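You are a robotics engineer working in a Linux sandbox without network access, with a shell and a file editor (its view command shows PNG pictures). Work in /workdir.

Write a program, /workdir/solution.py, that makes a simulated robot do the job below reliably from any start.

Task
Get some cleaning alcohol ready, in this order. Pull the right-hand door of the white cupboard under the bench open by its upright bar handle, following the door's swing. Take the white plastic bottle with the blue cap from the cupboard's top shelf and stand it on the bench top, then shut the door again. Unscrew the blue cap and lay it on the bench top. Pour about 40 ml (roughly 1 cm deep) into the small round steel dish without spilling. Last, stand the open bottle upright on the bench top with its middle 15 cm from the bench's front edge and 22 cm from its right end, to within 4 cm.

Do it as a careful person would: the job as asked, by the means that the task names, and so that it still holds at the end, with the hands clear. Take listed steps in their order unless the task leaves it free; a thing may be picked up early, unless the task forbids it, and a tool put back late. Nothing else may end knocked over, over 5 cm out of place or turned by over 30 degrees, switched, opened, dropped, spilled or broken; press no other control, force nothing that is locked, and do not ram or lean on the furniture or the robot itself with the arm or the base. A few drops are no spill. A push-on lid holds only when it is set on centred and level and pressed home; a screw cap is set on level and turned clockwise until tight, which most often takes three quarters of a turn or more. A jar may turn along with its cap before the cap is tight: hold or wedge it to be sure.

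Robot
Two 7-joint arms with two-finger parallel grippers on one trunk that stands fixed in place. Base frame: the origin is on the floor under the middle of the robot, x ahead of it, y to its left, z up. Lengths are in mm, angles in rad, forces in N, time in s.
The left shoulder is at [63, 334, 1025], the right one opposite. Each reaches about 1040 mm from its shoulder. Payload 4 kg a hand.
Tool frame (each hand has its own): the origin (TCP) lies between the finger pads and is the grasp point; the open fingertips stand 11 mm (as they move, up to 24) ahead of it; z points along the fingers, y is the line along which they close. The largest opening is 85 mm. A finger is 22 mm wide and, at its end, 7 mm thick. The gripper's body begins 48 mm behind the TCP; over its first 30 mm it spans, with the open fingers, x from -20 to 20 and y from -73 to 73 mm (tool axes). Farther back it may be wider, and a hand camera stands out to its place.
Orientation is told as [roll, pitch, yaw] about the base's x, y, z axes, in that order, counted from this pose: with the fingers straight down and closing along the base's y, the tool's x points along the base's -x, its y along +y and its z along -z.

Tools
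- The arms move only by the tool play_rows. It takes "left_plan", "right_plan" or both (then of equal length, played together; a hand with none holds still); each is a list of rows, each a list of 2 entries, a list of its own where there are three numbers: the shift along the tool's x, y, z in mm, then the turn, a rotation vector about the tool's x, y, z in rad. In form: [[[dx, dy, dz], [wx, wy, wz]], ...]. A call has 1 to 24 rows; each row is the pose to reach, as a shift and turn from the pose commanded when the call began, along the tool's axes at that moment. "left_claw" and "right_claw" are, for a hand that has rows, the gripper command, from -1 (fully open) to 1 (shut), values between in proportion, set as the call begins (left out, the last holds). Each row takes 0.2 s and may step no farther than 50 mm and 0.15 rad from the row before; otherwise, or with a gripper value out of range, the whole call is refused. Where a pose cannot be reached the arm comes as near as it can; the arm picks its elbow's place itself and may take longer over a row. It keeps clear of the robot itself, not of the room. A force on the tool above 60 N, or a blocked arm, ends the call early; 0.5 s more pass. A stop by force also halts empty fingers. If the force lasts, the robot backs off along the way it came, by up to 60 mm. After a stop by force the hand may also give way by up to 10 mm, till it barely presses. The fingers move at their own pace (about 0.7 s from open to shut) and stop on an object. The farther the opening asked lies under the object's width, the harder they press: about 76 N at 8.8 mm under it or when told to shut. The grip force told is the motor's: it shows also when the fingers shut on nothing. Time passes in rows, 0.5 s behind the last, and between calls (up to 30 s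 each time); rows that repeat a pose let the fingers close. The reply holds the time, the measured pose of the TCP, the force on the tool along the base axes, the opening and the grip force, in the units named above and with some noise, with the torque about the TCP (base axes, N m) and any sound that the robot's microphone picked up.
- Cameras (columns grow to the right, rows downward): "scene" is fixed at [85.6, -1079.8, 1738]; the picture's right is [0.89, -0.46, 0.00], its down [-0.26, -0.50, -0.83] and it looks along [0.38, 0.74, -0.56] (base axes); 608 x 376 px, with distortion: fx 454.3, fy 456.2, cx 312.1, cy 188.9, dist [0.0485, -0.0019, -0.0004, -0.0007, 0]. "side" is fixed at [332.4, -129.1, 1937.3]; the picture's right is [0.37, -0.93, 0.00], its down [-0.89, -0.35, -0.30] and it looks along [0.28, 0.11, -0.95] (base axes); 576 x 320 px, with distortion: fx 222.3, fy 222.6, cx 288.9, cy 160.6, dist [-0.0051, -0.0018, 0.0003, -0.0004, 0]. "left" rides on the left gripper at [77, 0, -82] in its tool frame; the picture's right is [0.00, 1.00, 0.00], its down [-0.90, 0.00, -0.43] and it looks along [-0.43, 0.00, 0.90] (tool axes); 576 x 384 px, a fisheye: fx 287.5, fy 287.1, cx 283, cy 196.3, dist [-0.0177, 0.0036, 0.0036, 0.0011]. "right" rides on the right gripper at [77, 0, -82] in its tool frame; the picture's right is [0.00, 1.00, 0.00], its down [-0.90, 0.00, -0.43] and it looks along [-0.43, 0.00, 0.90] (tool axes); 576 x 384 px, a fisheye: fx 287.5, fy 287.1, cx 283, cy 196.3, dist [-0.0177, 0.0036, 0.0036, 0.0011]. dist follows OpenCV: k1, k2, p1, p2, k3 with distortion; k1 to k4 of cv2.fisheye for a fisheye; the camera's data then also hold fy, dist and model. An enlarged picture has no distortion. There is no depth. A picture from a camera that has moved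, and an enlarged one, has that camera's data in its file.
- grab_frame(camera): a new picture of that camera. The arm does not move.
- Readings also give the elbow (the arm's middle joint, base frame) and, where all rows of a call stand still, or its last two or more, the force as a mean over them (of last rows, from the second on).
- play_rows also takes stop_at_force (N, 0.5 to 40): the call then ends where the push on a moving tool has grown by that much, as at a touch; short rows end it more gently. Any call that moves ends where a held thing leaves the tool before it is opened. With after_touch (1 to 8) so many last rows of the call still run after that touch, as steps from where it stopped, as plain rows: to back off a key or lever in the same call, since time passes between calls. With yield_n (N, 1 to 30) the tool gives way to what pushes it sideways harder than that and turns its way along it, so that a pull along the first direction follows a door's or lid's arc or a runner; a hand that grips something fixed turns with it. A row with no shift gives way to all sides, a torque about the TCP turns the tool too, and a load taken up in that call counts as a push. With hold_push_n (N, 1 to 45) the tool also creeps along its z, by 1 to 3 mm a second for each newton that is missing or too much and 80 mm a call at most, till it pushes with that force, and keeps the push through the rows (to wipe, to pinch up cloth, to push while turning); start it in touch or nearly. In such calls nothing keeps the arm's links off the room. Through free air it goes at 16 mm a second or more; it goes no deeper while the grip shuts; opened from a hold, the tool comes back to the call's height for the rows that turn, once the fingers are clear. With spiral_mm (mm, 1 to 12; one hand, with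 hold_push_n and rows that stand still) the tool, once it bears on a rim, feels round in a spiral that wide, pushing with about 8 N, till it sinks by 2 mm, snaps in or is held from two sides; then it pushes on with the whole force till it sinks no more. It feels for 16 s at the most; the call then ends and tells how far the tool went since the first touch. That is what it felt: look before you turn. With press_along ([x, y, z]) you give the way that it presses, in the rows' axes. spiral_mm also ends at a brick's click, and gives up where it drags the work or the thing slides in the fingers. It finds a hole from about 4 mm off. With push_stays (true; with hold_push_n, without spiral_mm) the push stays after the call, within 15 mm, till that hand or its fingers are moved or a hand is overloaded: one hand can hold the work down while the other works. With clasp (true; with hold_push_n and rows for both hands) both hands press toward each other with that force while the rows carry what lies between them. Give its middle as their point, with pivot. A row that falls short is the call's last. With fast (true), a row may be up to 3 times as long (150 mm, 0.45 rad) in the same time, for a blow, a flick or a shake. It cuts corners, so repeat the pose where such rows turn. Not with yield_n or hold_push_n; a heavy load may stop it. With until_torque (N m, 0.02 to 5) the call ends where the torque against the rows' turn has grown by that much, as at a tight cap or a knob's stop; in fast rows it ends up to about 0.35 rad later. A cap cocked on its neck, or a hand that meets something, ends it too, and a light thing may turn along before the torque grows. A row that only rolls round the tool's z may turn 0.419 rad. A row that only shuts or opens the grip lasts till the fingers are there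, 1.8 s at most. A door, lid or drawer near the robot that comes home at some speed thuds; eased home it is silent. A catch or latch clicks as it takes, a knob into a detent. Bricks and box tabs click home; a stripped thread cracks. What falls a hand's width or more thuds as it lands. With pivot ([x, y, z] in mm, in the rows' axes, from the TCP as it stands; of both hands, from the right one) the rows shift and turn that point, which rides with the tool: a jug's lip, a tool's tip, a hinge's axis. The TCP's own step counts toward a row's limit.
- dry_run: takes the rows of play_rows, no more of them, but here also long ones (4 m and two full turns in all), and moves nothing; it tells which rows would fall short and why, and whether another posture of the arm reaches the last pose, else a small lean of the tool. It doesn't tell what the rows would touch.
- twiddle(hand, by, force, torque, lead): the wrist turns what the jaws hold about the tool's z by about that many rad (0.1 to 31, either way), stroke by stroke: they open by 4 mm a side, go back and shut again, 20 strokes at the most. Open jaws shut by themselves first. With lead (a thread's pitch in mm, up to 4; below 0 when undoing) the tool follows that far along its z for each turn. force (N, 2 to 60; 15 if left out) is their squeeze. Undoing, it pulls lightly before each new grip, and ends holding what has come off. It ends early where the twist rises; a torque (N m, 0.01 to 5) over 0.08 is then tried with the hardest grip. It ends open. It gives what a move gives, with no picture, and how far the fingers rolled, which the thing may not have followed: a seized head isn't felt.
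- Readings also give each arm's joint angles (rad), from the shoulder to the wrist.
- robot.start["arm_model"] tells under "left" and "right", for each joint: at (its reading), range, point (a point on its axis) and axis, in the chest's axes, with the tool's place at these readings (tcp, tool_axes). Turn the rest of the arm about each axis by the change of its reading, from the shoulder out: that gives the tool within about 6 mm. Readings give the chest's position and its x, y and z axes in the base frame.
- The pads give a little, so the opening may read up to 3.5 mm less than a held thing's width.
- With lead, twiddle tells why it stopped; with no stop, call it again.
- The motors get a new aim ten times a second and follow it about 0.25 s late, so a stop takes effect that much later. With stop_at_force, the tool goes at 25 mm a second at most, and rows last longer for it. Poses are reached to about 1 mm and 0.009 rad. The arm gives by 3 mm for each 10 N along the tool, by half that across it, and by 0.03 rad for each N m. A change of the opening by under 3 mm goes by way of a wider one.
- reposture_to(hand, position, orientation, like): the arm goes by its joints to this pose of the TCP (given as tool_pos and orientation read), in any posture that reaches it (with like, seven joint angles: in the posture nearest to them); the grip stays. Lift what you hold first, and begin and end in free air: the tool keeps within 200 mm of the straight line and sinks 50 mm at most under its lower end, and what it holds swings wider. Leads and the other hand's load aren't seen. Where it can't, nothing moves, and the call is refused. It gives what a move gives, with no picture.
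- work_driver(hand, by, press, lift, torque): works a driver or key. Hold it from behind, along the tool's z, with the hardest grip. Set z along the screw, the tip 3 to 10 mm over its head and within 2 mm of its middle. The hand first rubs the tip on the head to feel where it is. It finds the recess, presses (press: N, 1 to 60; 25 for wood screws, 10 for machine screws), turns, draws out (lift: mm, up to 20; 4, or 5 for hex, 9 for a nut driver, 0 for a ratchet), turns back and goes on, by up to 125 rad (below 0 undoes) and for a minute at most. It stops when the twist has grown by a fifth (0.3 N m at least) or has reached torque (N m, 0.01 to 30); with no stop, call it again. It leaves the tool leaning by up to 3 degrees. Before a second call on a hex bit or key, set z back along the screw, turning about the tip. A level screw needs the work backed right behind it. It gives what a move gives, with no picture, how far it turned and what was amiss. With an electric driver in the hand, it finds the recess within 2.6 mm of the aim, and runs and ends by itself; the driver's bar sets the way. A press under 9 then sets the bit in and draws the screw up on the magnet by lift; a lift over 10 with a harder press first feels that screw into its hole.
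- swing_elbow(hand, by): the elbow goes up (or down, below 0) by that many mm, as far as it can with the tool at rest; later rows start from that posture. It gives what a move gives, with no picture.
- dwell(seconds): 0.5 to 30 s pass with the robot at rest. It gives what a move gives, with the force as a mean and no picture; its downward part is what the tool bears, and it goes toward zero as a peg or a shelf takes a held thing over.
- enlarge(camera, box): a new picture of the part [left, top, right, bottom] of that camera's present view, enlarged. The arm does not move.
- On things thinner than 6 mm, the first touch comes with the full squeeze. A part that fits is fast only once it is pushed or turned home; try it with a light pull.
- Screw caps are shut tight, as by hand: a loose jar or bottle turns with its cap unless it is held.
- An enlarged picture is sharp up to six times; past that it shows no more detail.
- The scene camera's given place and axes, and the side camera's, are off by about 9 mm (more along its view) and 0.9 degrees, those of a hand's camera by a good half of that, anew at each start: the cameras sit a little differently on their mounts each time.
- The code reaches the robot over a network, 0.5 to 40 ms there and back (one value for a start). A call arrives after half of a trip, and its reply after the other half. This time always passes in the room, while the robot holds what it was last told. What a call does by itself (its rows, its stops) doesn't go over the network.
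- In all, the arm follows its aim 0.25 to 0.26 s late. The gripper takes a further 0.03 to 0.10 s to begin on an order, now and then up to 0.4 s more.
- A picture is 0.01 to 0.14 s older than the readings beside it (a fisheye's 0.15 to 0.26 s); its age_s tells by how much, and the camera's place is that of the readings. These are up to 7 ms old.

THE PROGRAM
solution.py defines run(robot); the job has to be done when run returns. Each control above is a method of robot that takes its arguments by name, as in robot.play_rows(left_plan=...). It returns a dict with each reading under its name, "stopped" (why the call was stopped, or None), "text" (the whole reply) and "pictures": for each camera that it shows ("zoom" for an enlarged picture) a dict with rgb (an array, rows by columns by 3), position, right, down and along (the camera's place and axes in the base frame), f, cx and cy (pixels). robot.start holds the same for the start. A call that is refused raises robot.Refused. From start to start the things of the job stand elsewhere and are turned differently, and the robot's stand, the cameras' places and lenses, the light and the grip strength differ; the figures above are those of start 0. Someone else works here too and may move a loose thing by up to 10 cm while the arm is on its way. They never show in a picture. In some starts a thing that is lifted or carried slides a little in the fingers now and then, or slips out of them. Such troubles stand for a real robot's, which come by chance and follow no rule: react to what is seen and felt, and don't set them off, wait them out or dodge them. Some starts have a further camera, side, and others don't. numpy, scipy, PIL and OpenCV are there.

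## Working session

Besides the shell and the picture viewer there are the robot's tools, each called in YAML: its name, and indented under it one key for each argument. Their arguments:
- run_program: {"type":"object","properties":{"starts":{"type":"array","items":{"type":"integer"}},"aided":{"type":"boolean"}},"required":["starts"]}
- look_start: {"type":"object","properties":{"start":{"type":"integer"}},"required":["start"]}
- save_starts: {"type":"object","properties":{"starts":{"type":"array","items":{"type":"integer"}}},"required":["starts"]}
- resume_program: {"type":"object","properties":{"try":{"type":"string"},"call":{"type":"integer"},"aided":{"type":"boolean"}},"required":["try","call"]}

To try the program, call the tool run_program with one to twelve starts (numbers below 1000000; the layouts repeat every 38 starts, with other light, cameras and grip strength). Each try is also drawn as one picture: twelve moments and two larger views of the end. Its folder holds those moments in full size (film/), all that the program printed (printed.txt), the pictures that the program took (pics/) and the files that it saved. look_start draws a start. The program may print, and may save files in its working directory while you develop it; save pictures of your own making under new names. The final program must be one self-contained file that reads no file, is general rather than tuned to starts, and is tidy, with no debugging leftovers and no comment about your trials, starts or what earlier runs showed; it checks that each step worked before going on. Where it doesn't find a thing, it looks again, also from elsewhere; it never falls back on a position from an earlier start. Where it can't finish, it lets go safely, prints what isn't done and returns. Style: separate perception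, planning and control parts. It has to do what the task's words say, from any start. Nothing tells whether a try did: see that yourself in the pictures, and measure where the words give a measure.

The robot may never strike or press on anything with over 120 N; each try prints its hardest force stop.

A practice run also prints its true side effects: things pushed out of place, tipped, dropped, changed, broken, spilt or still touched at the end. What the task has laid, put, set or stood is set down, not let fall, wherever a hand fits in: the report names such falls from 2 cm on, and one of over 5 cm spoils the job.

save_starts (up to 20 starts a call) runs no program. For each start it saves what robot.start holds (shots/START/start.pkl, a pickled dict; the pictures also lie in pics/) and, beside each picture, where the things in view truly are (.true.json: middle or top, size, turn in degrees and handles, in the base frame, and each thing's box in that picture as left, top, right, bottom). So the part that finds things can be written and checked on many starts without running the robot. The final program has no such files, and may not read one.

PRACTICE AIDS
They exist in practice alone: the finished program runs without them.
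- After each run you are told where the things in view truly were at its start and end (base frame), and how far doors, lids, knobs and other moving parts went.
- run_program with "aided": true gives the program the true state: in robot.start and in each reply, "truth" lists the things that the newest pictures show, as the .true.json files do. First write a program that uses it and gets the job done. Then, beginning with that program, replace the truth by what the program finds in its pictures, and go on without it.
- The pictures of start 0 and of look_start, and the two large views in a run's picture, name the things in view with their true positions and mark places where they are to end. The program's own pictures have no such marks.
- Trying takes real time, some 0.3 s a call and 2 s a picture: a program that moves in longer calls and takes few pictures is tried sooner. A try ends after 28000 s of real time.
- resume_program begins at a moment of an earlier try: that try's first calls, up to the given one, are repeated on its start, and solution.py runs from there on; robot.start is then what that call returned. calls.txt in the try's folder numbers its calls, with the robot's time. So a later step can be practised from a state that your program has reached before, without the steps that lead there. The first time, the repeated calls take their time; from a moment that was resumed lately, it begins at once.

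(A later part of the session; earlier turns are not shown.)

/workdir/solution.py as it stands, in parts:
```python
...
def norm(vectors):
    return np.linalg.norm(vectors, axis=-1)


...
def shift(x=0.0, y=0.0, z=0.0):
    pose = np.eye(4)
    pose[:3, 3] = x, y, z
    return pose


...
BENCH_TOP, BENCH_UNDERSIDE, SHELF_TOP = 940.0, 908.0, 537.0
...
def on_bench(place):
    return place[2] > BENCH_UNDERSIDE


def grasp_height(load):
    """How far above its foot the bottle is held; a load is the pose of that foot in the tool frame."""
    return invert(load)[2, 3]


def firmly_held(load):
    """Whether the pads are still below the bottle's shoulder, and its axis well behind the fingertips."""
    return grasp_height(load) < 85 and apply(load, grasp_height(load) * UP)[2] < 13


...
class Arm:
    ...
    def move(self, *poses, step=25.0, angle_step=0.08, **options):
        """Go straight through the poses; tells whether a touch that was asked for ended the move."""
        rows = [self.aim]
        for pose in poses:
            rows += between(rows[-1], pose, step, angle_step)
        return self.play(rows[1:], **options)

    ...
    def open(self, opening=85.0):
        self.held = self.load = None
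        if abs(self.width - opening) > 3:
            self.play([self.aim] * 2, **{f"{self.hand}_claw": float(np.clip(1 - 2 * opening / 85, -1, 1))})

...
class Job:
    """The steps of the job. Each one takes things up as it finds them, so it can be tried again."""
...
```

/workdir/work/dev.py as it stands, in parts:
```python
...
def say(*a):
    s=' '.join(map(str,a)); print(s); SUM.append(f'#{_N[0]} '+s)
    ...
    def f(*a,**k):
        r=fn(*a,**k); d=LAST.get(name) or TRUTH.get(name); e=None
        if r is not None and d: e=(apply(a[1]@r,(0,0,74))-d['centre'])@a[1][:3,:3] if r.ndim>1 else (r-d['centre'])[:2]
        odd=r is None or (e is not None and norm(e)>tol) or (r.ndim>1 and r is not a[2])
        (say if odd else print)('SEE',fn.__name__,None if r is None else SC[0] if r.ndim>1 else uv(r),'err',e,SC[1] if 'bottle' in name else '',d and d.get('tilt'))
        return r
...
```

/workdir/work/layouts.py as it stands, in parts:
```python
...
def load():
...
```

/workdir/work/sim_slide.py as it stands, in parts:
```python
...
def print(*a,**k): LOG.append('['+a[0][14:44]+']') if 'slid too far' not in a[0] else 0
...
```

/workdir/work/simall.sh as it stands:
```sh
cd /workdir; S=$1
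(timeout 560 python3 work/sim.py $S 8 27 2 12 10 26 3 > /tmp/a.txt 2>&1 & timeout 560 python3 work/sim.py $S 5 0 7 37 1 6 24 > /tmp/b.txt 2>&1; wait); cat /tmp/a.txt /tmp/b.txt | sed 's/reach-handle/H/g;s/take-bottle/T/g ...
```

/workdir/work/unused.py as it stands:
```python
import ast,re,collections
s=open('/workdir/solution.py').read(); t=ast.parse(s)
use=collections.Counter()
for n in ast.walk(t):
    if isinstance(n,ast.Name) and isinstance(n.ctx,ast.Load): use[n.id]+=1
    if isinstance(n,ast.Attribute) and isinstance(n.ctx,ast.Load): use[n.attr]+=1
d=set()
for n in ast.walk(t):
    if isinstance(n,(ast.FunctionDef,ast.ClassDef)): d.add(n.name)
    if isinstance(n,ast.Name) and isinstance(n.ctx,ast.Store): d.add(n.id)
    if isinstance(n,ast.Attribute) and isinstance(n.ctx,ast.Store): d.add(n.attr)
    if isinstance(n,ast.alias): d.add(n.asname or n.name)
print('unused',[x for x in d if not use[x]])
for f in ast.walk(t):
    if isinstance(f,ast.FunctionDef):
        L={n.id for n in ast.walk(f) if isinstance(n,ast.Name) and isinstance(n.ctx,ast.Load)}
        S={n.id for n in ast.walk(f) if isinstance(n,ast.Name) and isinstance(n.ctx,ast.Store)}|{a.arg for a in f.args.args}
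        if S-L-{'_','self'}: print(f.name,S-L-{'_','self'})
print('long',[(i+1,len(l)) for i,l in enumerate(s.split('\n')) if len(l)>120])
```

```bash
cd /workdir; cat > work/inj2.py <<'E'

ST=dict(plan=[],n={'shelf':0,'bench':0})
_wl=Job.watch_load
def watch_load(s,arm):
    names=[f.name for f in _tb.extract_stack()]
    if 'convey' in names and 'recover' not in names and firmly_held(arm.load):
        foot=(arm.aim@arm.load)[:3,3]; k='bench' if on_bench(foot) else 'shelf'; h=foot[2]-(BENCH_TOP if k=='bench' else SHELF_TOP)
        key='pour' if 'pour' in names else 'place' if 'place_bottle' in names else k
        first=norm(foot[:2]-ST['took'][:2])<15
        if key in ST['plan'] and first:
            ST['plan'].remove(key); say('INJECT slide',key); A=arm.aim; L=arm.load; d=103-grasp_height(L)
            arm.move(shift(z=-h+1)@A,step=5); arm.open(60); arm.move(shift(z=-h+1+d)@A,step=5); arm.open(45); arm.held='bottle'; arm.load=L; arm.move(A,step=5)
    return _wl(s,arm)
Job.watch_load=watch_load
_tk=Job.take_bottle
def take_bottle(s,q): a=_tk(s,q); ST['took']=(a.aim@a.load)[:3,3]; return a
Job.take_bottle=take_bottle
_rs=returning_strokes
def returning_strokes(*a): r=_rs(*a); say('RETURNING',len(r)); return r
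_run2=run
def run(robot):
    d=[x for x in robot.start['truth'] if x['name']=='steel dish'][0]['centre']
    ST['plan']={217:['shelf','pour'],-102:['shelf','bench','place'],-50:['shelf','bench','pour'],200:['shelf','place']}.get(next((k for k in (217,-102,-50,200) if abs(k-d[1])<1.5),0),[])
    _run2(robot)
E
cat work/src/*.py work/dev.py work/inj2.py > solution.py; bash work/simall.sh 12 | sed -E 's/ (reH|taB|leC|seD|hoR|reC|laD|poP|stP)[:=][lr](1.0|0.[3-9])//g' | grep -E "!|flip|:"
```

```text
(no output)
```

run_program:
  starts: [135,146,130,40,46,83,87,107]
  aided: true

```text
start 135: the program ran to its end; ended at 1286 s after 477 calls; force stops 0; side effects: none; picture: runs/029_start135/film.png
truly, at the start (base frame, mm): right bench cupboard door middle [669.0, -124.0, 529.0], turned to 0.0 degrees (shut 0.0, open 108.0); repair bench top [870.0, 410.0, 940.0], turned -90.0 degrees; steel dish middle [654.0, 200.0, 956.0], turned 111.0 degrees
truly, at the end (base frame, mm): right bench cupboard door middle [669.0, -124.0, 529.0], turned to -0.0 degrees (shut 0.0, open 108.0); alcohol bottle middle [754.0, -99.0, 1014.0], turned -39.0 degrees; repair bench top [870.0, 410.0, 940.0], turned -90.0 degrees; steel dish middle [654.0, 200.0, 956.0], turned 111.0 degrees
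truly, parts that move: right bench cupboard door turns from 0 (shut) to 108 (open) degrees: 0 at the start, 0 to 94.9 on the way, -0 at the end; top bench drawer unit drawer slides from 0 (shut) to 475 (open) mm: 0 at the start, 0 to 0 on the way, 0 at the end; left bench cupboard door turns from 0 (shut) to 108 (open) degrees: 0 at the start, 0 to 0 on the way, 0 at the end

start 146: the program ran to its end; ended at 1312 s after 443 calls; force stops 0; side effects: none; picture: runs/029_start146/film.png
truly, at the start (base frame, mm): right bench cupboard door middle [569.0, -124.0, 529.0], turned to 0.0 degrees (shut 0.0, open 108.0); repair bench top [770.0, 410.0, 940.0], turned -90.0 degrees; steel dish middle [706.0, 76.0, 956.0], turned -40.0 degrees
truly, at the end (base frame, mm): right bench cupboard door middle [569.0, -124.0, 529.0], turned to 0.0 degrees (shut 0.0, open 108.0); alcohol bottle middle [653.0, -102.0, 1014.0], turned -117.0 degrees; repair bench top [770.0, 410.0, 940.0], turned -90.0 degrees; steel dish middle [706.0, 76.0, 956.0], turned -40.0 degrees
truly, parts that move: right bench cupboard door turns from 0 (shut) to 108 (open) degrees: 0 at the start, 0 to 95 on the way, 0 at the end; left bench cupboard door turns from 0 (shut) to 108 (open) degrees: 0 at the start, 0 to 0 on the way, 0 at the end

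start 130: the program ran to its end; ended at 1111 s after 392 calls; force stops 0; side effects: none; picture: runs/029_start130/film.png
truly, at the start (base frame, mm): right bench cupboard door middle [669.0, -125.0, 529.0], turned to 0.0 degrees (shut 0.0, open 108.0); repair bench top [870.0, 410.0, 940.0], turned -90.0 degrees; steel dish middle [762.0, 132.0, 956.0], turned 164.0 degrees
truly, at the end (base frame, mm): right bench cupboard door middle [669.0, -125.0, 529.0], turned to 0.0 degrees (shut 0.0, open 108.0); alcohol bottle middle [754.0, -100.0, 1014.0], turned 171.0 degrees; repair bench top [870.0, 410.0, 940.0], turned -90.0 degrees; steel dish middle [762.0, 132.0, 956.0], turned 164.0 degrees
truly, parts that move: right bench cupboard door turns from 0 (shut) to 108 (open) degrees: 0 at the start, 0 to 95.1 on the way, 0 at the end; left bench cupboard door turns from 0 (shut) to 108 (open) degrees: 0 at the start, 0 to 0 on the way, 0 at the end; top bench drawer unit drawer slides from 0 (shut) to 475 (open) mm: 0 at the start, 0 to 0 on the way, 0 at the end

start 40: the program ran to its end; ended at 1260 s after 434 calls; force stops 0; side effects: none; picture: runs/029_start40/film.png
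truly, at the start (base frame, mm): right bench cupboard door middle [569.0, -25.0, 529.0], turned to 0.0 degrees (shut 0.0, open 108.0); repair bench top [770.0, 510.0, 940.0], turned -90.0 degrees; steel dish middle [552.0, 345.0, 956.0], turned 119.0 degrees
truly, at the end (base frame, mm): right bench cupboard door middle [569.0, -24.0, 529.0], turned to 0.0 degrees (shut 0.0, open 108.0); alcohol bottle middle [653.0, 1.0, 1014.0], turned 163.0 degrees; repair bench top [770.0, 510.0, 940.0], turned -90.0 degrees; steel dish middle [552.0, 345.0, 956.0], turned 119.0 degrees
truly, parts that move: right bench cupboard door turns from 0 (shut) to 108 (open) degrees: 0 at the start, 0 to 94.8 on the way, 0 at the end; left bench cupboard door turns from 0 (shut) to 108 (open) degrees: 0 at the start, 0 to 0 on the way, 0 at the end

start 46: the program ran to its end; ended at 1640 s after 630 calls; force stops 0; side effects: none; picture: runs/029_start46/film.png
truly, at the start (base frame, mm): right bench cupboard door middle [569.0, -225.0, 529.0], turned to 0.0 degrees (shut 0.0, open 108.0); repair bench top [770.0, 310.0, 940.0], turned -90.0 degrees; steel dish middle [637.0, -102.0, 956.0], turned -56.0 degrees; brass tip cleaner middle [830.0, -45.0, 957.0], turned -90.0 degrees; board brush middle [794.0, -152.0, 948.0], turned -86.0 degrees
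truly, at the end (base frame, mm): right bench cupboard door middle [569.0, -225.0, 529.0], turned to 0.0 degrees (shut 0.0, open 108.0); alcohol bottle middle [656.0, -199.0, 1014.0], turned 57.0 degrees; repair bench top [770.0, 310.0, 940.0], turned -90.0 degrees; steel dish middle [637.0, -102.0, 956.0], turned -56.0 degrees
truly, parts that move: right bench cupboard door turns from 0 (shut) to 108 (open) degrees: 0 at the start, 0 to 95.2 on the way, 0 at the end; left bench cupboard door turns from 0 (shut) to 108 (open) degrees: 0 at the start, 0 to 0 on the way, 0 at the end; top bench drawer unit drawer slides from 0 (shut) to 475 (open) mm: 0 at the start, 0 to 0 on the way, 0 at the end

start 83: the program ran to its end; ended at 1571 s after 573 calls; force stops 0; side effects: none; picture: runs/029_start83/film.png
truly, at the start (base frame, mm): right bench cupboard door middle [719.0, -174.0, 529.0], turned to 0.0 degrees (shut 0.0, open 108.0); repair bench top [920.0, 360.0, 940.0], turned -90.0 degrees; steel dish middle [700.0, -50.0, 956.0], turned 59.0 degrees
truly, at the end (base frame, mm): right bench cupboard door middle [719.0, -174.0, 529.0], turned to 0.0 degrees (shut 0.0, open 108.0); alcohol bottle middle [802.0, -148.0, 1014.0], turned -63.0 degrees; repair bench top [920.0, 360.0, 940.0], turned -90.0 degrees; steel dish middle [700.0, -50.0, 956.0], turned 59.0 degrees
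truly, parts that move: right bench cupboard door turns from 0 (shut) to 108 (open) degrees: 0 at the start, 0 to 94.8 on the way, 0 at the end; left bench cupboard door turns from 0 (shut) to 108 (open) degrees: 0 at the start, 0 to 0 on the way, 0 at the end; top bench drawer unit drawer slides from 0 (shut) to 475 (open) mm: 0 at the start, 0 to 0 on the way, 0 at the end

start 87: the program ran to its end; ended at 1287 s after 480 calls; force stops 0; side effects: none; picture: runs/029_start87/film.png
truly, at the start (base frame, mm): right bench cupboard door middle [669.0, -125.0, 529.0], turned to 0.0 degrees (shut 0.0, open 108.0); repair bench top [870.0, 410.0, 940.0], turned -90.0 degrees; steel dish middle [830.0, 217.0, 956.0], turned -131.0 degrees
truly, at the end (base frame, mm): right bench cupboard door middle [669.0, -125.0, 529.0], turned to -0.0 degrees (shut 0.0, open 108.0); alcohol bottle middle [753.0, -100.0, 1014.0], turned -9.0 degrees; repair bench top [870.0, 410.0, 940.0], turned -90.0 degrees; steel dish middle [830.0, 217.0, 956.0], turned -131.0 degrees
truly, parts that move: right bench cupboard door turns from 0 (shut) to 108 (open) degrees: 0 at the start, 0 to 94.9 on the way, -0 at the end; left bench cupboard door turns from 0 (shut) to 108 (open) degrees: 0 at the start, 0 to 0 on the way, 0 at the end; top bench drawer unit drawer slides from 0 (shut) to 475 (open) mm: 0 at the start, 0 to 0 on the way, 0 at the end

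start 107: the program ran to its end; ended at 1382 s after 495 calls; force stops 0; side effects: none; picture: runs/029_start107/film.png
truly, at the start (base frame, mm): right bench cupboard door middle [632.0, 385.0, 529.0], turned to 0.0 degrees (shut 0.0, open 108.0); repair bench top [396.0, 905.0, 940.0], turned -45.0 degrees; steel dish middle [605.0, 576.0, 956.0], turned -81.0 degrees
truly, at the end (base frame, mm): right bench cupboard door middle [632.0, 385.0, 529.0], turned to 0.0 degrees (shut 0.0, open 108.0); alcohol bottle middle [672.0, 462.0, 1014.0], turned 72.0 degrees; repair bench top [396.0, 905.0, 940.0], turned -45.0 degrees; steel dish middle [605.0, 576.0, 956.0], turned -81.0 degrees; lid middle [414.0, 672.0, 948.0], turned -79.0 degrees
truly, parts that move: right bench cupboard door turns from 0 (shut) to 108 (open) degrees: 0 at the start, 0 to 95.5 on the way, 0 at the end; left bench cupboard door turns from 0 (shut) to 108 (open) degrees: 0 at the start, 0 to 0 on the way, 0 at the end
```

```bash
cd /workdir; for s in 135 146 130 40 46 83 87 107; do echo "== $s"; grep -v "Trying\|click" runs/029_start$s/summary.txt | sed -E "s/\['[0-9].*//" | cut -c1-150; done
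```

```text
== 135
#69 BENCH [3.2 1.3] 0.05
#159 INJECT slide shelf
#166 SEE find_held_bottle [-42.9  -0.   15.7  -0.5] err [ 0.9 -0.4 -1.1] 0.49 0
#166 FAILURE the bottle has slid too far in the fingers
#168 RETURNING 3
#279 SEE handle [-5.4  1.2  0. ] 35.0 35.6
#446 SCALES onset 78.4 fit 38.9 weighed 41.1 
#477 END t 1286.1 poured 38.9 {'dish': [50, 520], 'cap': [99, 674], 'bottle': [152, 220]}
== 146
#79 BENCH [ 2.9 -0.4] 0.12
#413 SCALES onset 79.6 fit 39.0 weighed 32.1 
#443 END t 1311.7 poured 39.0 {'dish': [202, 396], 'cap': [55, 329], 'bottle': [150, 216]}
== 130
#65 BENCH [3.2 0.9] 0.05
#112 SEE handle [-4.6 -3.   0. ] 94.8 95.1
#306 SEE find_held_bottle [-5.7  0.9 -2.5  1.5] err [ 0.5 -0.  -1.2] 0.55 2
#362 SCALES onset 79.2 fit 38.2 weighed 39.8 
#392 END t 1111.3 poured 38.2 {'dish': [160, 452], 'cap': [100, 742], 'bottle': [151, 220]}
== 40
#80 BENCH [2.2 0.5] 0.05
#118 SEE handle [-4.4  0.8  0. ] 34.7 34.7
#132 SEE handle [-3.  -3.4  0. ] 94.7 94.8
#270 DQ  q[-1.6, -1.25, -1.47, 1.37, -0.01, 1.02, -1.28] dq0.34 before 0.07 took 1.9 like [-1.62, -1.41, -1.22, 1.38, -0.34, 1.07, -1.03]
#403 SCALES onset 79.5 fit 38.2 weighed 33.2 
#430 DQ  q[-1.75, -0.65, -1.1, 1.45, 0.28, 1.26, -1.62] dq0.36 before 0.10 took 1.5 like [-1.92, -0.84, -0.89, 1.45, -0.08, 1.23, -1.3]
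#430 ASTRAY
#434 END t 1260.2 poured 38.2 {'dish': [50, 566], 'cap': [58, 320], 'bottle': [151, 221]}
== 46
#86 ASTRAY
#92 BENCH [3.2 0.5] 0.08
#171 INJECT slide shelf
#178 SEE find_held_bottle [-42.8   1.6  15.4  -0.4] err [ 1.2  0.4 -0.9] 0.46 0
#178 FAILURE the bottle has slid too far in the fingers
#180 RETURNING 3
#299 SEE handle [-4.5 -0.2  0. ] 94.9 95.2
#385 INJECT slide bench
#392 SEE find_held_bottle [-35.4   1.4   7.2  -0.1] err [ 1.4 -0.7 -1. ] 0.51 0
#392 FAILURE the bottle has slid too far in the fingers
#394 RETURNING 1
#422 ASTRAY
#598 SCALES onset 80.0 fit 39.6 weighed 36.7 
#630 END t 1639.7 poured 39.6 {'dish': [134, 318], 'cap': [81, 460], 'bottle': [154, 220]}
== 83
#79 BENCH [1.  1.5] 0.09
#154 INJECT slide shelf
#161 SEE find_held_bottle [-34.1  -0.7   6.9  -0.4] err [0.1 0.2 0.1] 0.53 0
#161 FAILURE the bottle has slid too far in the fingers
#163 RETURNING 2
#365 INJECT slide bench
#372 SEE find_held_bottle [-35.4  -0.6   3.2   0.8] err [ 1.9  0.4 -1. ] 0.42 0
#372 FAILURE the bottle has slid too far in the fingers
#374 RETURNING 8
#424 DQ  q[-1.66, -1.38, -1.31, 1.0, -0.78, 0.66, -0.72] dq0.32 before 0.06 took 1.5 like [-1.7, -1.48, -1.07, 1.01, -1.1, 0.78, -0.6]
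#544 SCALES onset 79.2 fit 39.4 weighed 39.2 
#573 END t 1570.8 poured 39.4 {'dish': [50, 320], 'cap': [60, 723], 'bottle': [152, 221]}
== 87
#65 BENCH [1.7 0.9] 0.02
#139 INJECT slide shelf
#146 SEE find_held_bottle [-43.    0.4  14.5  -0.5] err [-0.4  0.4 -1.5] 0.5 0
#146 FAILURE the bottle has slid too far in the fingers
#148 RETURNING 2
#239 SEE find_held_bottle [-3.7  0.7 -1.7  0.7] err [-0.3 -0.2 -0.5] 0.54 1
#346 SEE find_held_bottle [-3.4  0.8 -2.4  0.9] err [-0.5 -0.2 -1. ] 0.59 1
#352 SEE find_held_bottle [-8.4  0.6 -3.6  2.2] err [-0.3 -0.4 -0.6] 0.57 3
#355 SEE find_held_bottle [-5.7  0.5 -3.3  1.1] err [ 0.9 -0.4 -1.4] 0.49 17
#446 SCALES onset 78.5 fit 40.3 weighed 39.3 
#480 END t 1287.4 poured 40.3 {'dish': [228, 536], 'cap': [108, 742], 'bottle': [151, 220]}
== 107
#71 BENCH [0.5 1.4] 0.07
#168 SEE find_held_bottle [ 2.5  0.4  6.1 -1.6] err [ 0.2 -0.1  0.4] 0.57 1
#295 FAILURE the cap has slipped out of the hand
#405 SEE find_held_bottle [-8.7  0.1 -5.5  3.3] err [-0.4  0.4 -1. ] 0.54 57
#463 SCALES onset 79.7 fit 39.2 weighed 41.3 
#495 END t 1382.4 poured 39.2 {'dish': [186, 348], 'cap': [120, 550], 'bottle': [152, 221]}
```

```bash
cd /workdir; cat work/build.sh; bash work/build.sh; python3 work/unused.py; cp solution.py work/v4.py; python3 - <<'E'
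import json
r=json.load(open('/workdir/runs/029_start146/records.json'))['rec']
for x in r[::-1]:
    if 'steel dish' in x['truth'] and 'alcohol bottle' in x['truth']: print(x['truth']['steel dish'],x['truth']['alcohol bottle']); break
E
cat work/src/10_geometry.py work/src/38_dose.py
```

```text
cd /workdir; cat work/src/*.py | sed -e :a -e '/^\n*$/{$d;N;ba' -e '}' > solution.py; python3 -c "import solution"; rm -rf __pycache__; wc -l solution.py
1848 solution.py
unused ['_', 'run']
long []
{'name': 'steel dish', 'centre': [706.0, 76.0, 956.0], 'size': [82.0, 80.0, 32.0], 'yaw': -40.0, 'tilt': 0, 'foot_top_z': [940.0, 972.0]} {'name': 'alcohol bottle', 'centre': [653.0, -102.0, 1014.0], 'size': [52.0, 52.0, 148.0], 'yaw': -117.0, 'tilt': 0, 'foot_top_z': [940.0, 1088.0]}
"""Fetch the cleaning alcohol from the cupboard, uncap it and pour some into the steel dish.

Parts: geometry, the workplace's dimensions, perception, planning, control, and the job's steps.
Lengths are in mm, angles in rad, forces in N. Poses are 4 x 4 matrices in the base frame.
"""
import warnings
from contextlib import suppress
from dataclasses import dataclass, replace
from itertools import combinations, product

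import cv2
import numpy as np
from scipy import ndimage, optimize
from scipy.spatial.distance import cdist as distance_matrix
from scipy.spatial.transform import Rotation

# ======================================================================================
# Geometry
# ======================================================================================

DEG = np.pi / 180
UP = np.array([0.0, 0.0, 1.0])
FINGERS_DOWN = np.diag([-1.0, 1.0, -1.0])
HANDS = ("left", "right")


class Failure(Exception):
    """A step that cannot be completed."""


def other(hand):
    return "left" if hand == "right" else "right"


def norm(vectors):
    return np.linalg.norm(vectors, axis=-1)


def unit(vectors):
    return vectors / norm(vectors)[..., None]


def shift(x=0.0, y=0.0, z=0.0):
    pose = np.eye(4)
    pose[:3, 3] = x, y, z
    return pose


def turn(x=0.0, y=0.0, z=0.0):
    """The pose that turns by the rotation vector (x, y, z)."""
    pose = np.eye(4)
    pose[:3, :3] = cv2.Rodrigues(np.array([x, y, z], float))[0]
    return pose


def leaning(heading, angle):
    """The turn that tips an upright thing by `angle` towards `heading`."""
    return turn(-angle * np.sin(heading), angle * np.cos(heading))


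def heading_of(vector):
    return np.arctan2(vector[1], vector[0])


def invert(pose):
    return np.linalg.inv(pose)


def apply(pose, points):
    return np.asarray(points, float) @ pose[:3, :3].T + pose[:3, 3]


def rotation_vector(matrices):
    return Rotation.from_matrix(matrices[..., :3, :3]).as_rotvec()


def gap(first, second):
    """Distance and angle between poses."""
    angle = norm(rotation_vector(first[..., :3, :3].swapaxes(-1, -2) @ second[..., :3, :3]))
    return norm(first[..., :3, 3] - second[..., :3, 3]), angle


def between(first, second, step, angle_step):
    """Evenly spaced poses after `first` up to `second`; both may be stacks of poses."""
    distance, angle = gap(first, second)
    count = max(1, int(np.ceil(max(np.max(distance) / step, np.max(angle) / angle_step))))
    swing = rotation_vector(first[..., :3, :3].swapaxes(-1, -2) @ second[..., :3, :3])
    poses = []
    for share in np.arange(1, count + 1) / count:
        pose = first + share * (second - first)
        pose[..., :3, :3] = first[..., :3, :3] @ Rotation.from_rotvec(share * swing).as_matrix()
        poses.append(pose)
    return poses


def pointing(position, heading, dip, roll=0.0):
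    """Tool pose with the fingers along `heading`, `dip` below level, and the camera on top."""
    level = np.array([[0, 0, 1, 0], [0, -1, 0, 0], [1, 0, 0, 0], [0, 0, 0, 1.0]])
    return shift(*position) @ turn(z=heading) @ turn(y=dip) @ level @ turn(z=roll)


def pose_from_reading(position, orientation):
    pose = shift(*position)
    pose[:3, :3] = Rotation.from_euler("xyz", orientation).as_matrix() @ FINGERS_DOWN
    return pose


def orientation_of(pose):
    with warnings.catch_warnings():
        warnings.simplefilter("ignore")  # level fingers are a harmless gimbal lock
        return Rotation.from_matrix(pose[:3, :3] @ FINGERS_DOWN).as_euler("xyz")


def spaced(start, end, step):
    """Values after `start` up to `end`, at most `step` apart."""
    count = max(1, int(np.ceil(np.max(np.abs(np.subtract(end, start))) / step)))
    return np.linspace(start, end, count + 1)[1:]


class Scales:
    """Tells how much has run out of the bottle, from noisy weighings at growing tilts."""

    NEWTONS_PER_ML = 0.79 * 9.81e-3
    ML_PER_RADIAN = 518.0  # what runs out as the bottle is tipped on from where it begins to pour
    NOISE = 6.0  # ml

    def __init__(self):
        self.weighings = []

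    def note(self, tilt, seconds, upward_force):
        self.weighings.append((tilt, seconds, upward_force / self.NEWTONS_PER_ML))

    def fit(self):
        """The tilt at which pouring began, and the reading before that."""
        tilts, seconds, readings = np.array(self.weighings).T
        onsets = np.linspace(tilts[0], tilts[-1], 500)
        tares = readings - self.ML_PER_RADIAN * np.maximum(tilts - onsets[:, None], 0)
        tare = np.average(tares, axis=1, weights=seconds)
        best = np.argmin((tares - tare[:, None]) ** 2 @ seconds)
        return onsets[best], tare[best]

    def poured(self):
        return self.ML_PER_RADIAN * (self.weighings[-1][0] - self.fit()[0])

    def confirmed(self, upward_force):
        """The amount poured, unless a last weighing with the bottle raised again belies it."""
        weighed = upward_force / self.NEWTONS_PER_ML - self.fit()[1]
        amount = self.poured() if abs(weighed - self.poured()) < 13 else weighed
        return amount if amount > self.NOISE else 0.0
```

```bash
cd /workdir; cat work/src/30_perception.py
```

```text
# ======================================================================================
# Perception
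# ======================================================================================

class View:
    """A picture with its camera. Pixels that show no part of the room are NaN in `colour`."""

    def __init__(self, picture, mount, white, hulls):
        stated = shift(*picture["position"])
        stated[:3, :3] = np.array([picture["right"], picture["down"], picture["along"]]).T
        self.stated, self.pose = stated, stated @ mount
        self.matrix = np.array([[picture["f"], 0, picture["cx"]],
                                [0, picture.get("fy", picture["f"]), picture["cy"]], [0, 0, 1.0]])
        self.distortion = np.array(picture.get("dist", np.zeros(5)), float)
        self.fisheye = picture.get("model") == "fisheye"
        self.rgb, self.white = np.asarray(picture["rgb"], np.float32), np.float32(white)
        self.colour = np.log(self.rgb + 12)
        self.colour[self.covered(hulls)] = np.nan
        self.grey = self.colour.mean(2)

    @property
    def position(self):
        return self.pose[:3, 3]

    def brightest(self, share):
        """The mean colour of that brightest share of the picture."""
        return self.colour[self.grey >= np.nanquantile(self.grey, 1 - share)].mean(0)

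    def rays(self, pixels):
        undistort = cv2.fisheye.undistortPoints if self.fisheye else cv2.undistortPoints
        flat = undistort(np.array(pixels, float).reshape(-1, 1, 2), self.matrix, self.distortion)[:, 0]
        return unit(np.c_[flat, np.ones(len(flat))]) @ self.pose[:3, :3].T

    def covered(self, hulls):
        """Mask of the pixels beyond the lens's circle or behind the robot's hull spheres."""
        height, width = self.rgb.shape[:2]
        rows, columns = np.mgrid[2:height:4, 2:width:4]
        rays = self.rays(np.dstack([columns, rows]))
        mask = rays @ self.pose[:3, 2] < np.cos(59 * DEG)
        for centres, radii in hulls:
            offsets = centres - self.position
            outside = norm(offsets) > radii
            tangents = np.sqrt(norm(offsets[outside]) ** 2 - radii[outside] ** 2)
            mask |= (rays @ offsets[outside].T > tangents).any(1)
        return cv2.resize(mask.reshape(rows.shape).astype(np.uint8), (width, height)) > 0

    def project(self, points):
        x, y, z = np.moveaxis((points - self.position) @ self.pose[:3, :3], -1, 0)
        if self.fisheye:
            radius = np.hypot(x, y) + 1e-9
            angle = np.arctan2(radius, z)
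            scale = angle * np.polyval([*self.distortion[::-1], 1], angle ** 2) / radius
            x, y = x * scale, y * scale
        else:
            k1, k2, p1, p2, k3 = self.distortion
            depth = np.maximum(z, 0.45 * np.hypot(x, y) + 1e-9)
            x, y = x / depth, y / depth
            square = x * x + y * y
            scale = np.polyval([k3, k2, k1, 1], square) + 2 * p1 * y + 2 * p2 * x
            x, y = x * scale + p2 * square, y * scale + p1 * square
        return np.stack([x, y], -1) * np.diag(self.matrix)[:2] + self.matrix[:2, 2]

    def sample(self, image, points):
        """The image's values at a two-dimensional array of points; NaN where they aren't seen."""
        return cv2.remap(image, self.project(points).astype(np.float32), None, cv2.INTER_LINEAR,
                         borderMode=cv2.BORDER_CONSTANT, borderValue=(np.nan,) * 3)


def lattice(frame, xs, ys, zs):
    """A grid of points in a frame; one of the three coordinates is a single value."""
    return apply(frame, np.stack(np.meshgrid(xs, ys, zs, indexing="ij"), -1).squeeze())


def blur(image, sigma):
    """Gaussian smoothing that leaves out, and keeps, the NaN pixels."""
    seen = np.isfinite(image)
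    total = cv2.GaussianBlur(np.nan_to_num(image), (0, 0), sigma)
    return np.where(seen, total / (cv2.GaussianBlur(seen.astype(np.float32), (0, 0), sigma) + 1e-6), np.nan)


def circles(image, radius, count):
    """For each pixel, the image's values at so many points of a circle round it; these lie along the first axis."""
    angles = np.arange(count) * 2 * np.pi / count
    offsets = np.round(radius * np.c_[np.cos(angles), np.sin(angles)]).astype(int)
    return np.array([np.roll(image, offset, (0, 1)) for offset in offsets])


def small_motion(values):
    """The pose given by three shifts in mm and three turns in hundredths of a radian."""
    return shift(*values[:3]) @ turn(*np.divide(values[3:6], 100))


def find_bench(views):
    """The bench frame, roughly: the corner that encloses most of what looks like its dark blue top."""
    cell, depth, length, border = 15.0, 32, 62, 8
    corner = np.ones((depth, length), np.float32)
    for weight in (4, -2):  # the strips just inside and just outside its edges count most
        corner = np.pad(corner, (border, 0), constant_values=weight)
    ticks = np.arange(-2100, 2100, cell)
    evidence = np.zeros((len(ticks), len(ticks)), np.float32)
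    for view in views:
        relative = blur(view.colour, 1.5) - view.brightest(0.25)
        bluish = np.clip((relative[..., 2] - relative[..., 0] - 0.2) / 0.15, 0, 1)
        bright = np.clip((relative.mean(2) + 0.55) / 0.2, 0, 1)
        vote = (bluish * (1 - bright) - bright).astype(np.float32)
        evidence += np.nan_to_num(view.sample(vote, lattice(np.eye(4), ticks, ticks, BENCH_TOP)))
    best, bench = 0.4 * corner.sum(), None
    for heading in np.arange(-90, 91, 1.5) * DEG:
        cells = (lattice(turn(z=heading), ticks, ticks, 0)[..., 1::-1] - ticks[0]) / cell
        turned = cv2.remap(evidence, cells.astype(np.float32), None, cv2.INTER_LINEAR)
        score = cv2.filter2D(turned, -1, corner, anchor=(border, border))
        if score.max() > best:
            row, column = np.unravel_index(score.argmax(), score.shape)
            best, bench = score.max(), turn(z=heading) @ shift(ticks[row], ticks[column])
    return None if bench is None else fit_bench_edges(views, bench, 110)


def fit_bench_edges(views, bench, reach):
    """The bench frame fitted to the top's front and right edges, sought within `reach`; or None."""
    across, along = np.linspace(-reach, reach, 121), np.arange(20, 620, 2.0)
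    found = []
    for view, axis in product(views, (0, 1)):
        from_outside = apply(invert(bench), view.position)[axis] < 0
        height = BENCH_UNDERSIDE if from_outside else BENCH_TOP
        strip = lattice(bench, along, across, height) if axis else lattice(bench, across, along, height).swapaxes(0, 1)
        profiles = np.exp(view.sample(view.grey, strip)).reshape(-1, 10, len(across)).mean(1)
        drops = np.nan_to_num(-ndimage.gaussian_filter1d(profiles, 2, order=1))
        for place, profile, drop in zip(along.reshape(-1, 10).mean(1), profiles, drops):
            edge = 15 + drop[15:-15].argmax()
            if profile[edge - 15:edge].mean() > 1.35 * profile[edge:edge + 15].mean():
                found.append((axis, place, across[edge]))
    if not found:
        return None
    axis, place, offset = np.array(found).T
    design = np.c_[1 - axis, axis, (2 * axis - 1) * place / 100]
    fit = optimize.least_squares(lambda x: design @ x - offset, np.zeros(3), loss="soft_l1", f_scale=0.5)
    agreeing = axis[np.abs(fit.fun) < reach / 8]
    if (agreeing == 0).sum() < 10 or (agreeing == 1).sum() < 4:
        return None
    return bench @ shift(*fit.x[:2]) @ turn(z=fit.x[2] / 100)


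def measure_bench(views, bench):
    for reach in (45, 12):
        bench = fit_bench_edges(views, bench, reach)
        if bench is None:
            raise Failure("the bench's edges are not to be seen")
    return bench


def matching_speckles(views, bench):
    """Where pairs of views put the same patch of the bench top's speckle: rows of (view, view, point, point)."""
    cell, half, reach = 1.5, 18, 20
    points = lattice(bench, np.arange(-20, 330, cell), np.arange(-20, 800, cell), BENCH_TOP)
    maps = [view.sample(view.grey, points) for view in views]
    maps = [np.clip(blur(grey, 0.8) - blur(grey, 4), -0.25, 0.25) for grey in maps]
    matches = []
    for (first, second), row, column in product(combinations(range(len(views)), 2), *(
            range(half + reach, size - half - reach, 2 * half) for size in points.shape[:2])):
        patch, window = (maps[number][row - size:row + size + 1, column - size:column + size + 1]
                         for number, size in ((first, half), (second, half + reach)))
        if np.isfinite(patch).all() and np.isfinite(window[reach:-reach, reach:-reach]).all():
            likeness = cv2.matchTemplate(np.nan_to_num(window), patch, cv2.TM_CCOEFF_NORMED)
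            peak = np.maximum(likeness - 0.7 * likeness.max(), 0)
            if likeness.max() > 0.4 and ndimage.label(peak)[1] == 1 and np.count_nonzero(peak) < 30:
                offset = (np.array(ndimage.center_of_mass(peak)) - reach) * cell
                matches.append((first, second, points[row, column], points[row, column] + bench[:3, :2] @ offset))
    return matches


def find_mount(views, bench):
    """How a hand camera sits on its mount: the correction that makes its views of the bench top agree."""
    matches = matching_speckles(views, bench)
    if len(matches) < 30:
        raise Failure("too little of the bench top is to be seen")
    stated = np.array([[views[number].stated for number in match[:2]] for match in matches])
    points = np.array([match[2:] for match in matches])
    rays = np.einsum("mvij,mvi->mvj", stated[..., :3, :3], points - stated[..., :3, 3])

    def misfit(values):
        poses = stated @ small_motion(values)
        turned = np.einsum("mvij,mvj->mvi", poses[..., :3, :3], rays)
        met = poses[..., :2, 3] + turned[..., :2] * (BENCH_TOP - poses[..., 2:3, 3]) / turned[..., 2:]
        return np.r_[(met[:, 0] - met[:, 1]).ravel(), values * (0.1, 0.1, 0.1, 0.5, 0.5, 0.5)]

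    return small_motion(optimize.least_squares(misfit, np.zeros(6), loss="soft_l1", f_scale=0.5).x)


def find_white(views):
    """The colour that a camera gives to white things, from the pale floor beside the bench."""
    return np.median([view.brightest(0.1) for view in views], axis=0)


def find_bare_spots(views, bench):
    """Points of the bench top's front part with no edge and no thing within a hand's breadth."""
    cell = 2.5
    points = lattice(bench, np.arange(0, 330, cell), np.arange(0, 860, cell), BENCH_TOP)
    plain, seen = np.zeros((2, *points.shape[:2]))
    for view in views:
        colour = view.sample(view.colour, points)
        plain += norm(blur(colour, 2.5) - blur(colour, 10)) < 0.3
        seen += np.isfinite(colour[..., 0])
    clear = ndimage.distance_transform_edt(np.pad(plain > seen / 2, 1))[1:-1, 1:-1] * cell > 55
    return points[::4, ::4][clear[::4, ::4]]


def rim_scores(view, frame, xs, ys):
    """Places on the bench top, 2 mm apart, and how well the dish's rim shows as a bright ring over each."""
    cell, border = 2.0, 22
    ticks = (np.arange(low - border * cell, high + border * cell, cell) for low, high in (xs, ys))
    points = lattice(frame, *ticks, BENCH_TOP)
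    grey = view.sample(blur(view.grey, 0.7), points + DISH_HEIGHT * UP)
    rim, beyond = (circles(grey, (DISH_RADIUS + change) / cell, 48) for change in (-0.5, 3.5))
    scores, inner = np.nan_to_num(np.tanh((rim - beyond) / 0.15) - 0.35).mean(0), np.s_[border:-border, border:-border]
    return points[inner].reshape(-1, 3), scores[inner].ravel()


def find_dish(views, bench):
    """The dish's place, from the view that shows it best; or None."""
    places, scores = map(np.concatenate, zip(*(rim_scores(view, bench, (14, 436), (14, 1056)) for view in views)))
    return places[scores.argmax()] if scores.max() > 0.41 else None


def shows_dish(view, place):
    """Whether the dish still stands at that place: by a part of its rim or, if no rim shows, by its smooth inside."""
    places, scores = rim_scores(view, shift(*place[:2]), (-110, 110), (-110, 110))
    if scores[norm(places - place) < 12].max() > max(0.02, scores.max() - 0.1):
        return True
    inside = places[None, norm(places - place) < DISH_RADIUS - 10] + DISH_HEIGHT * UP
    grain = view.sample(np.abs(blur(view.grey, 1) - blur(view.grey, 3)), inside)
    return scores.max() < 0.25 and np.mean(grain < 0.02) > 0.5


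def find_handle(view, door):
    """How far the bar lies from its place on that door frame, by its two edges and the door's; or None."""
    sideways = unit(np.cross(UP, apply(door, HANDLE) - view.position))
    offsets = np.arange(-18, 18.1, 0.5)

    def slopes(place, aside):
        line = apply(door, [(*place[:2], HANDLE[2] + z) for z in range(-75, 75)])
        strip = view.sample(view.grey, line + (offsets + aside)[:, None, None] * sideways)
        profiles = strip.reshape(len(offsets), -1, 15).mean(2)
        return np.nan_to_num(ndimage.gaussian_filter1d(profiles, 1.2, axis=0, order=1))

    door_edge = np.sort(np.tanh(np.abs(slopes((0, DOOR_WIDTH), 0)) / 0.03))[:, -5:].mean(1)
    score = ndimage.maximum_filter1d(door_edge, 7)
    for side in (-1, 1):
        edge = np.tanh(-side * slopes(HANDLE, side * HANDLE_WIDTH / 2) / 0.007)
        score *= ndimage.maximum_filter1d(np.maximum(edge, -0.8 * edge).mean(1), 3)
    best = np.argmax(ndimage.gaussian_filter1d(score, 1) / (1 + (offsets / 12) ** 2))
    return offsets[best] * sideways if score[best] > 0.15 else None
```

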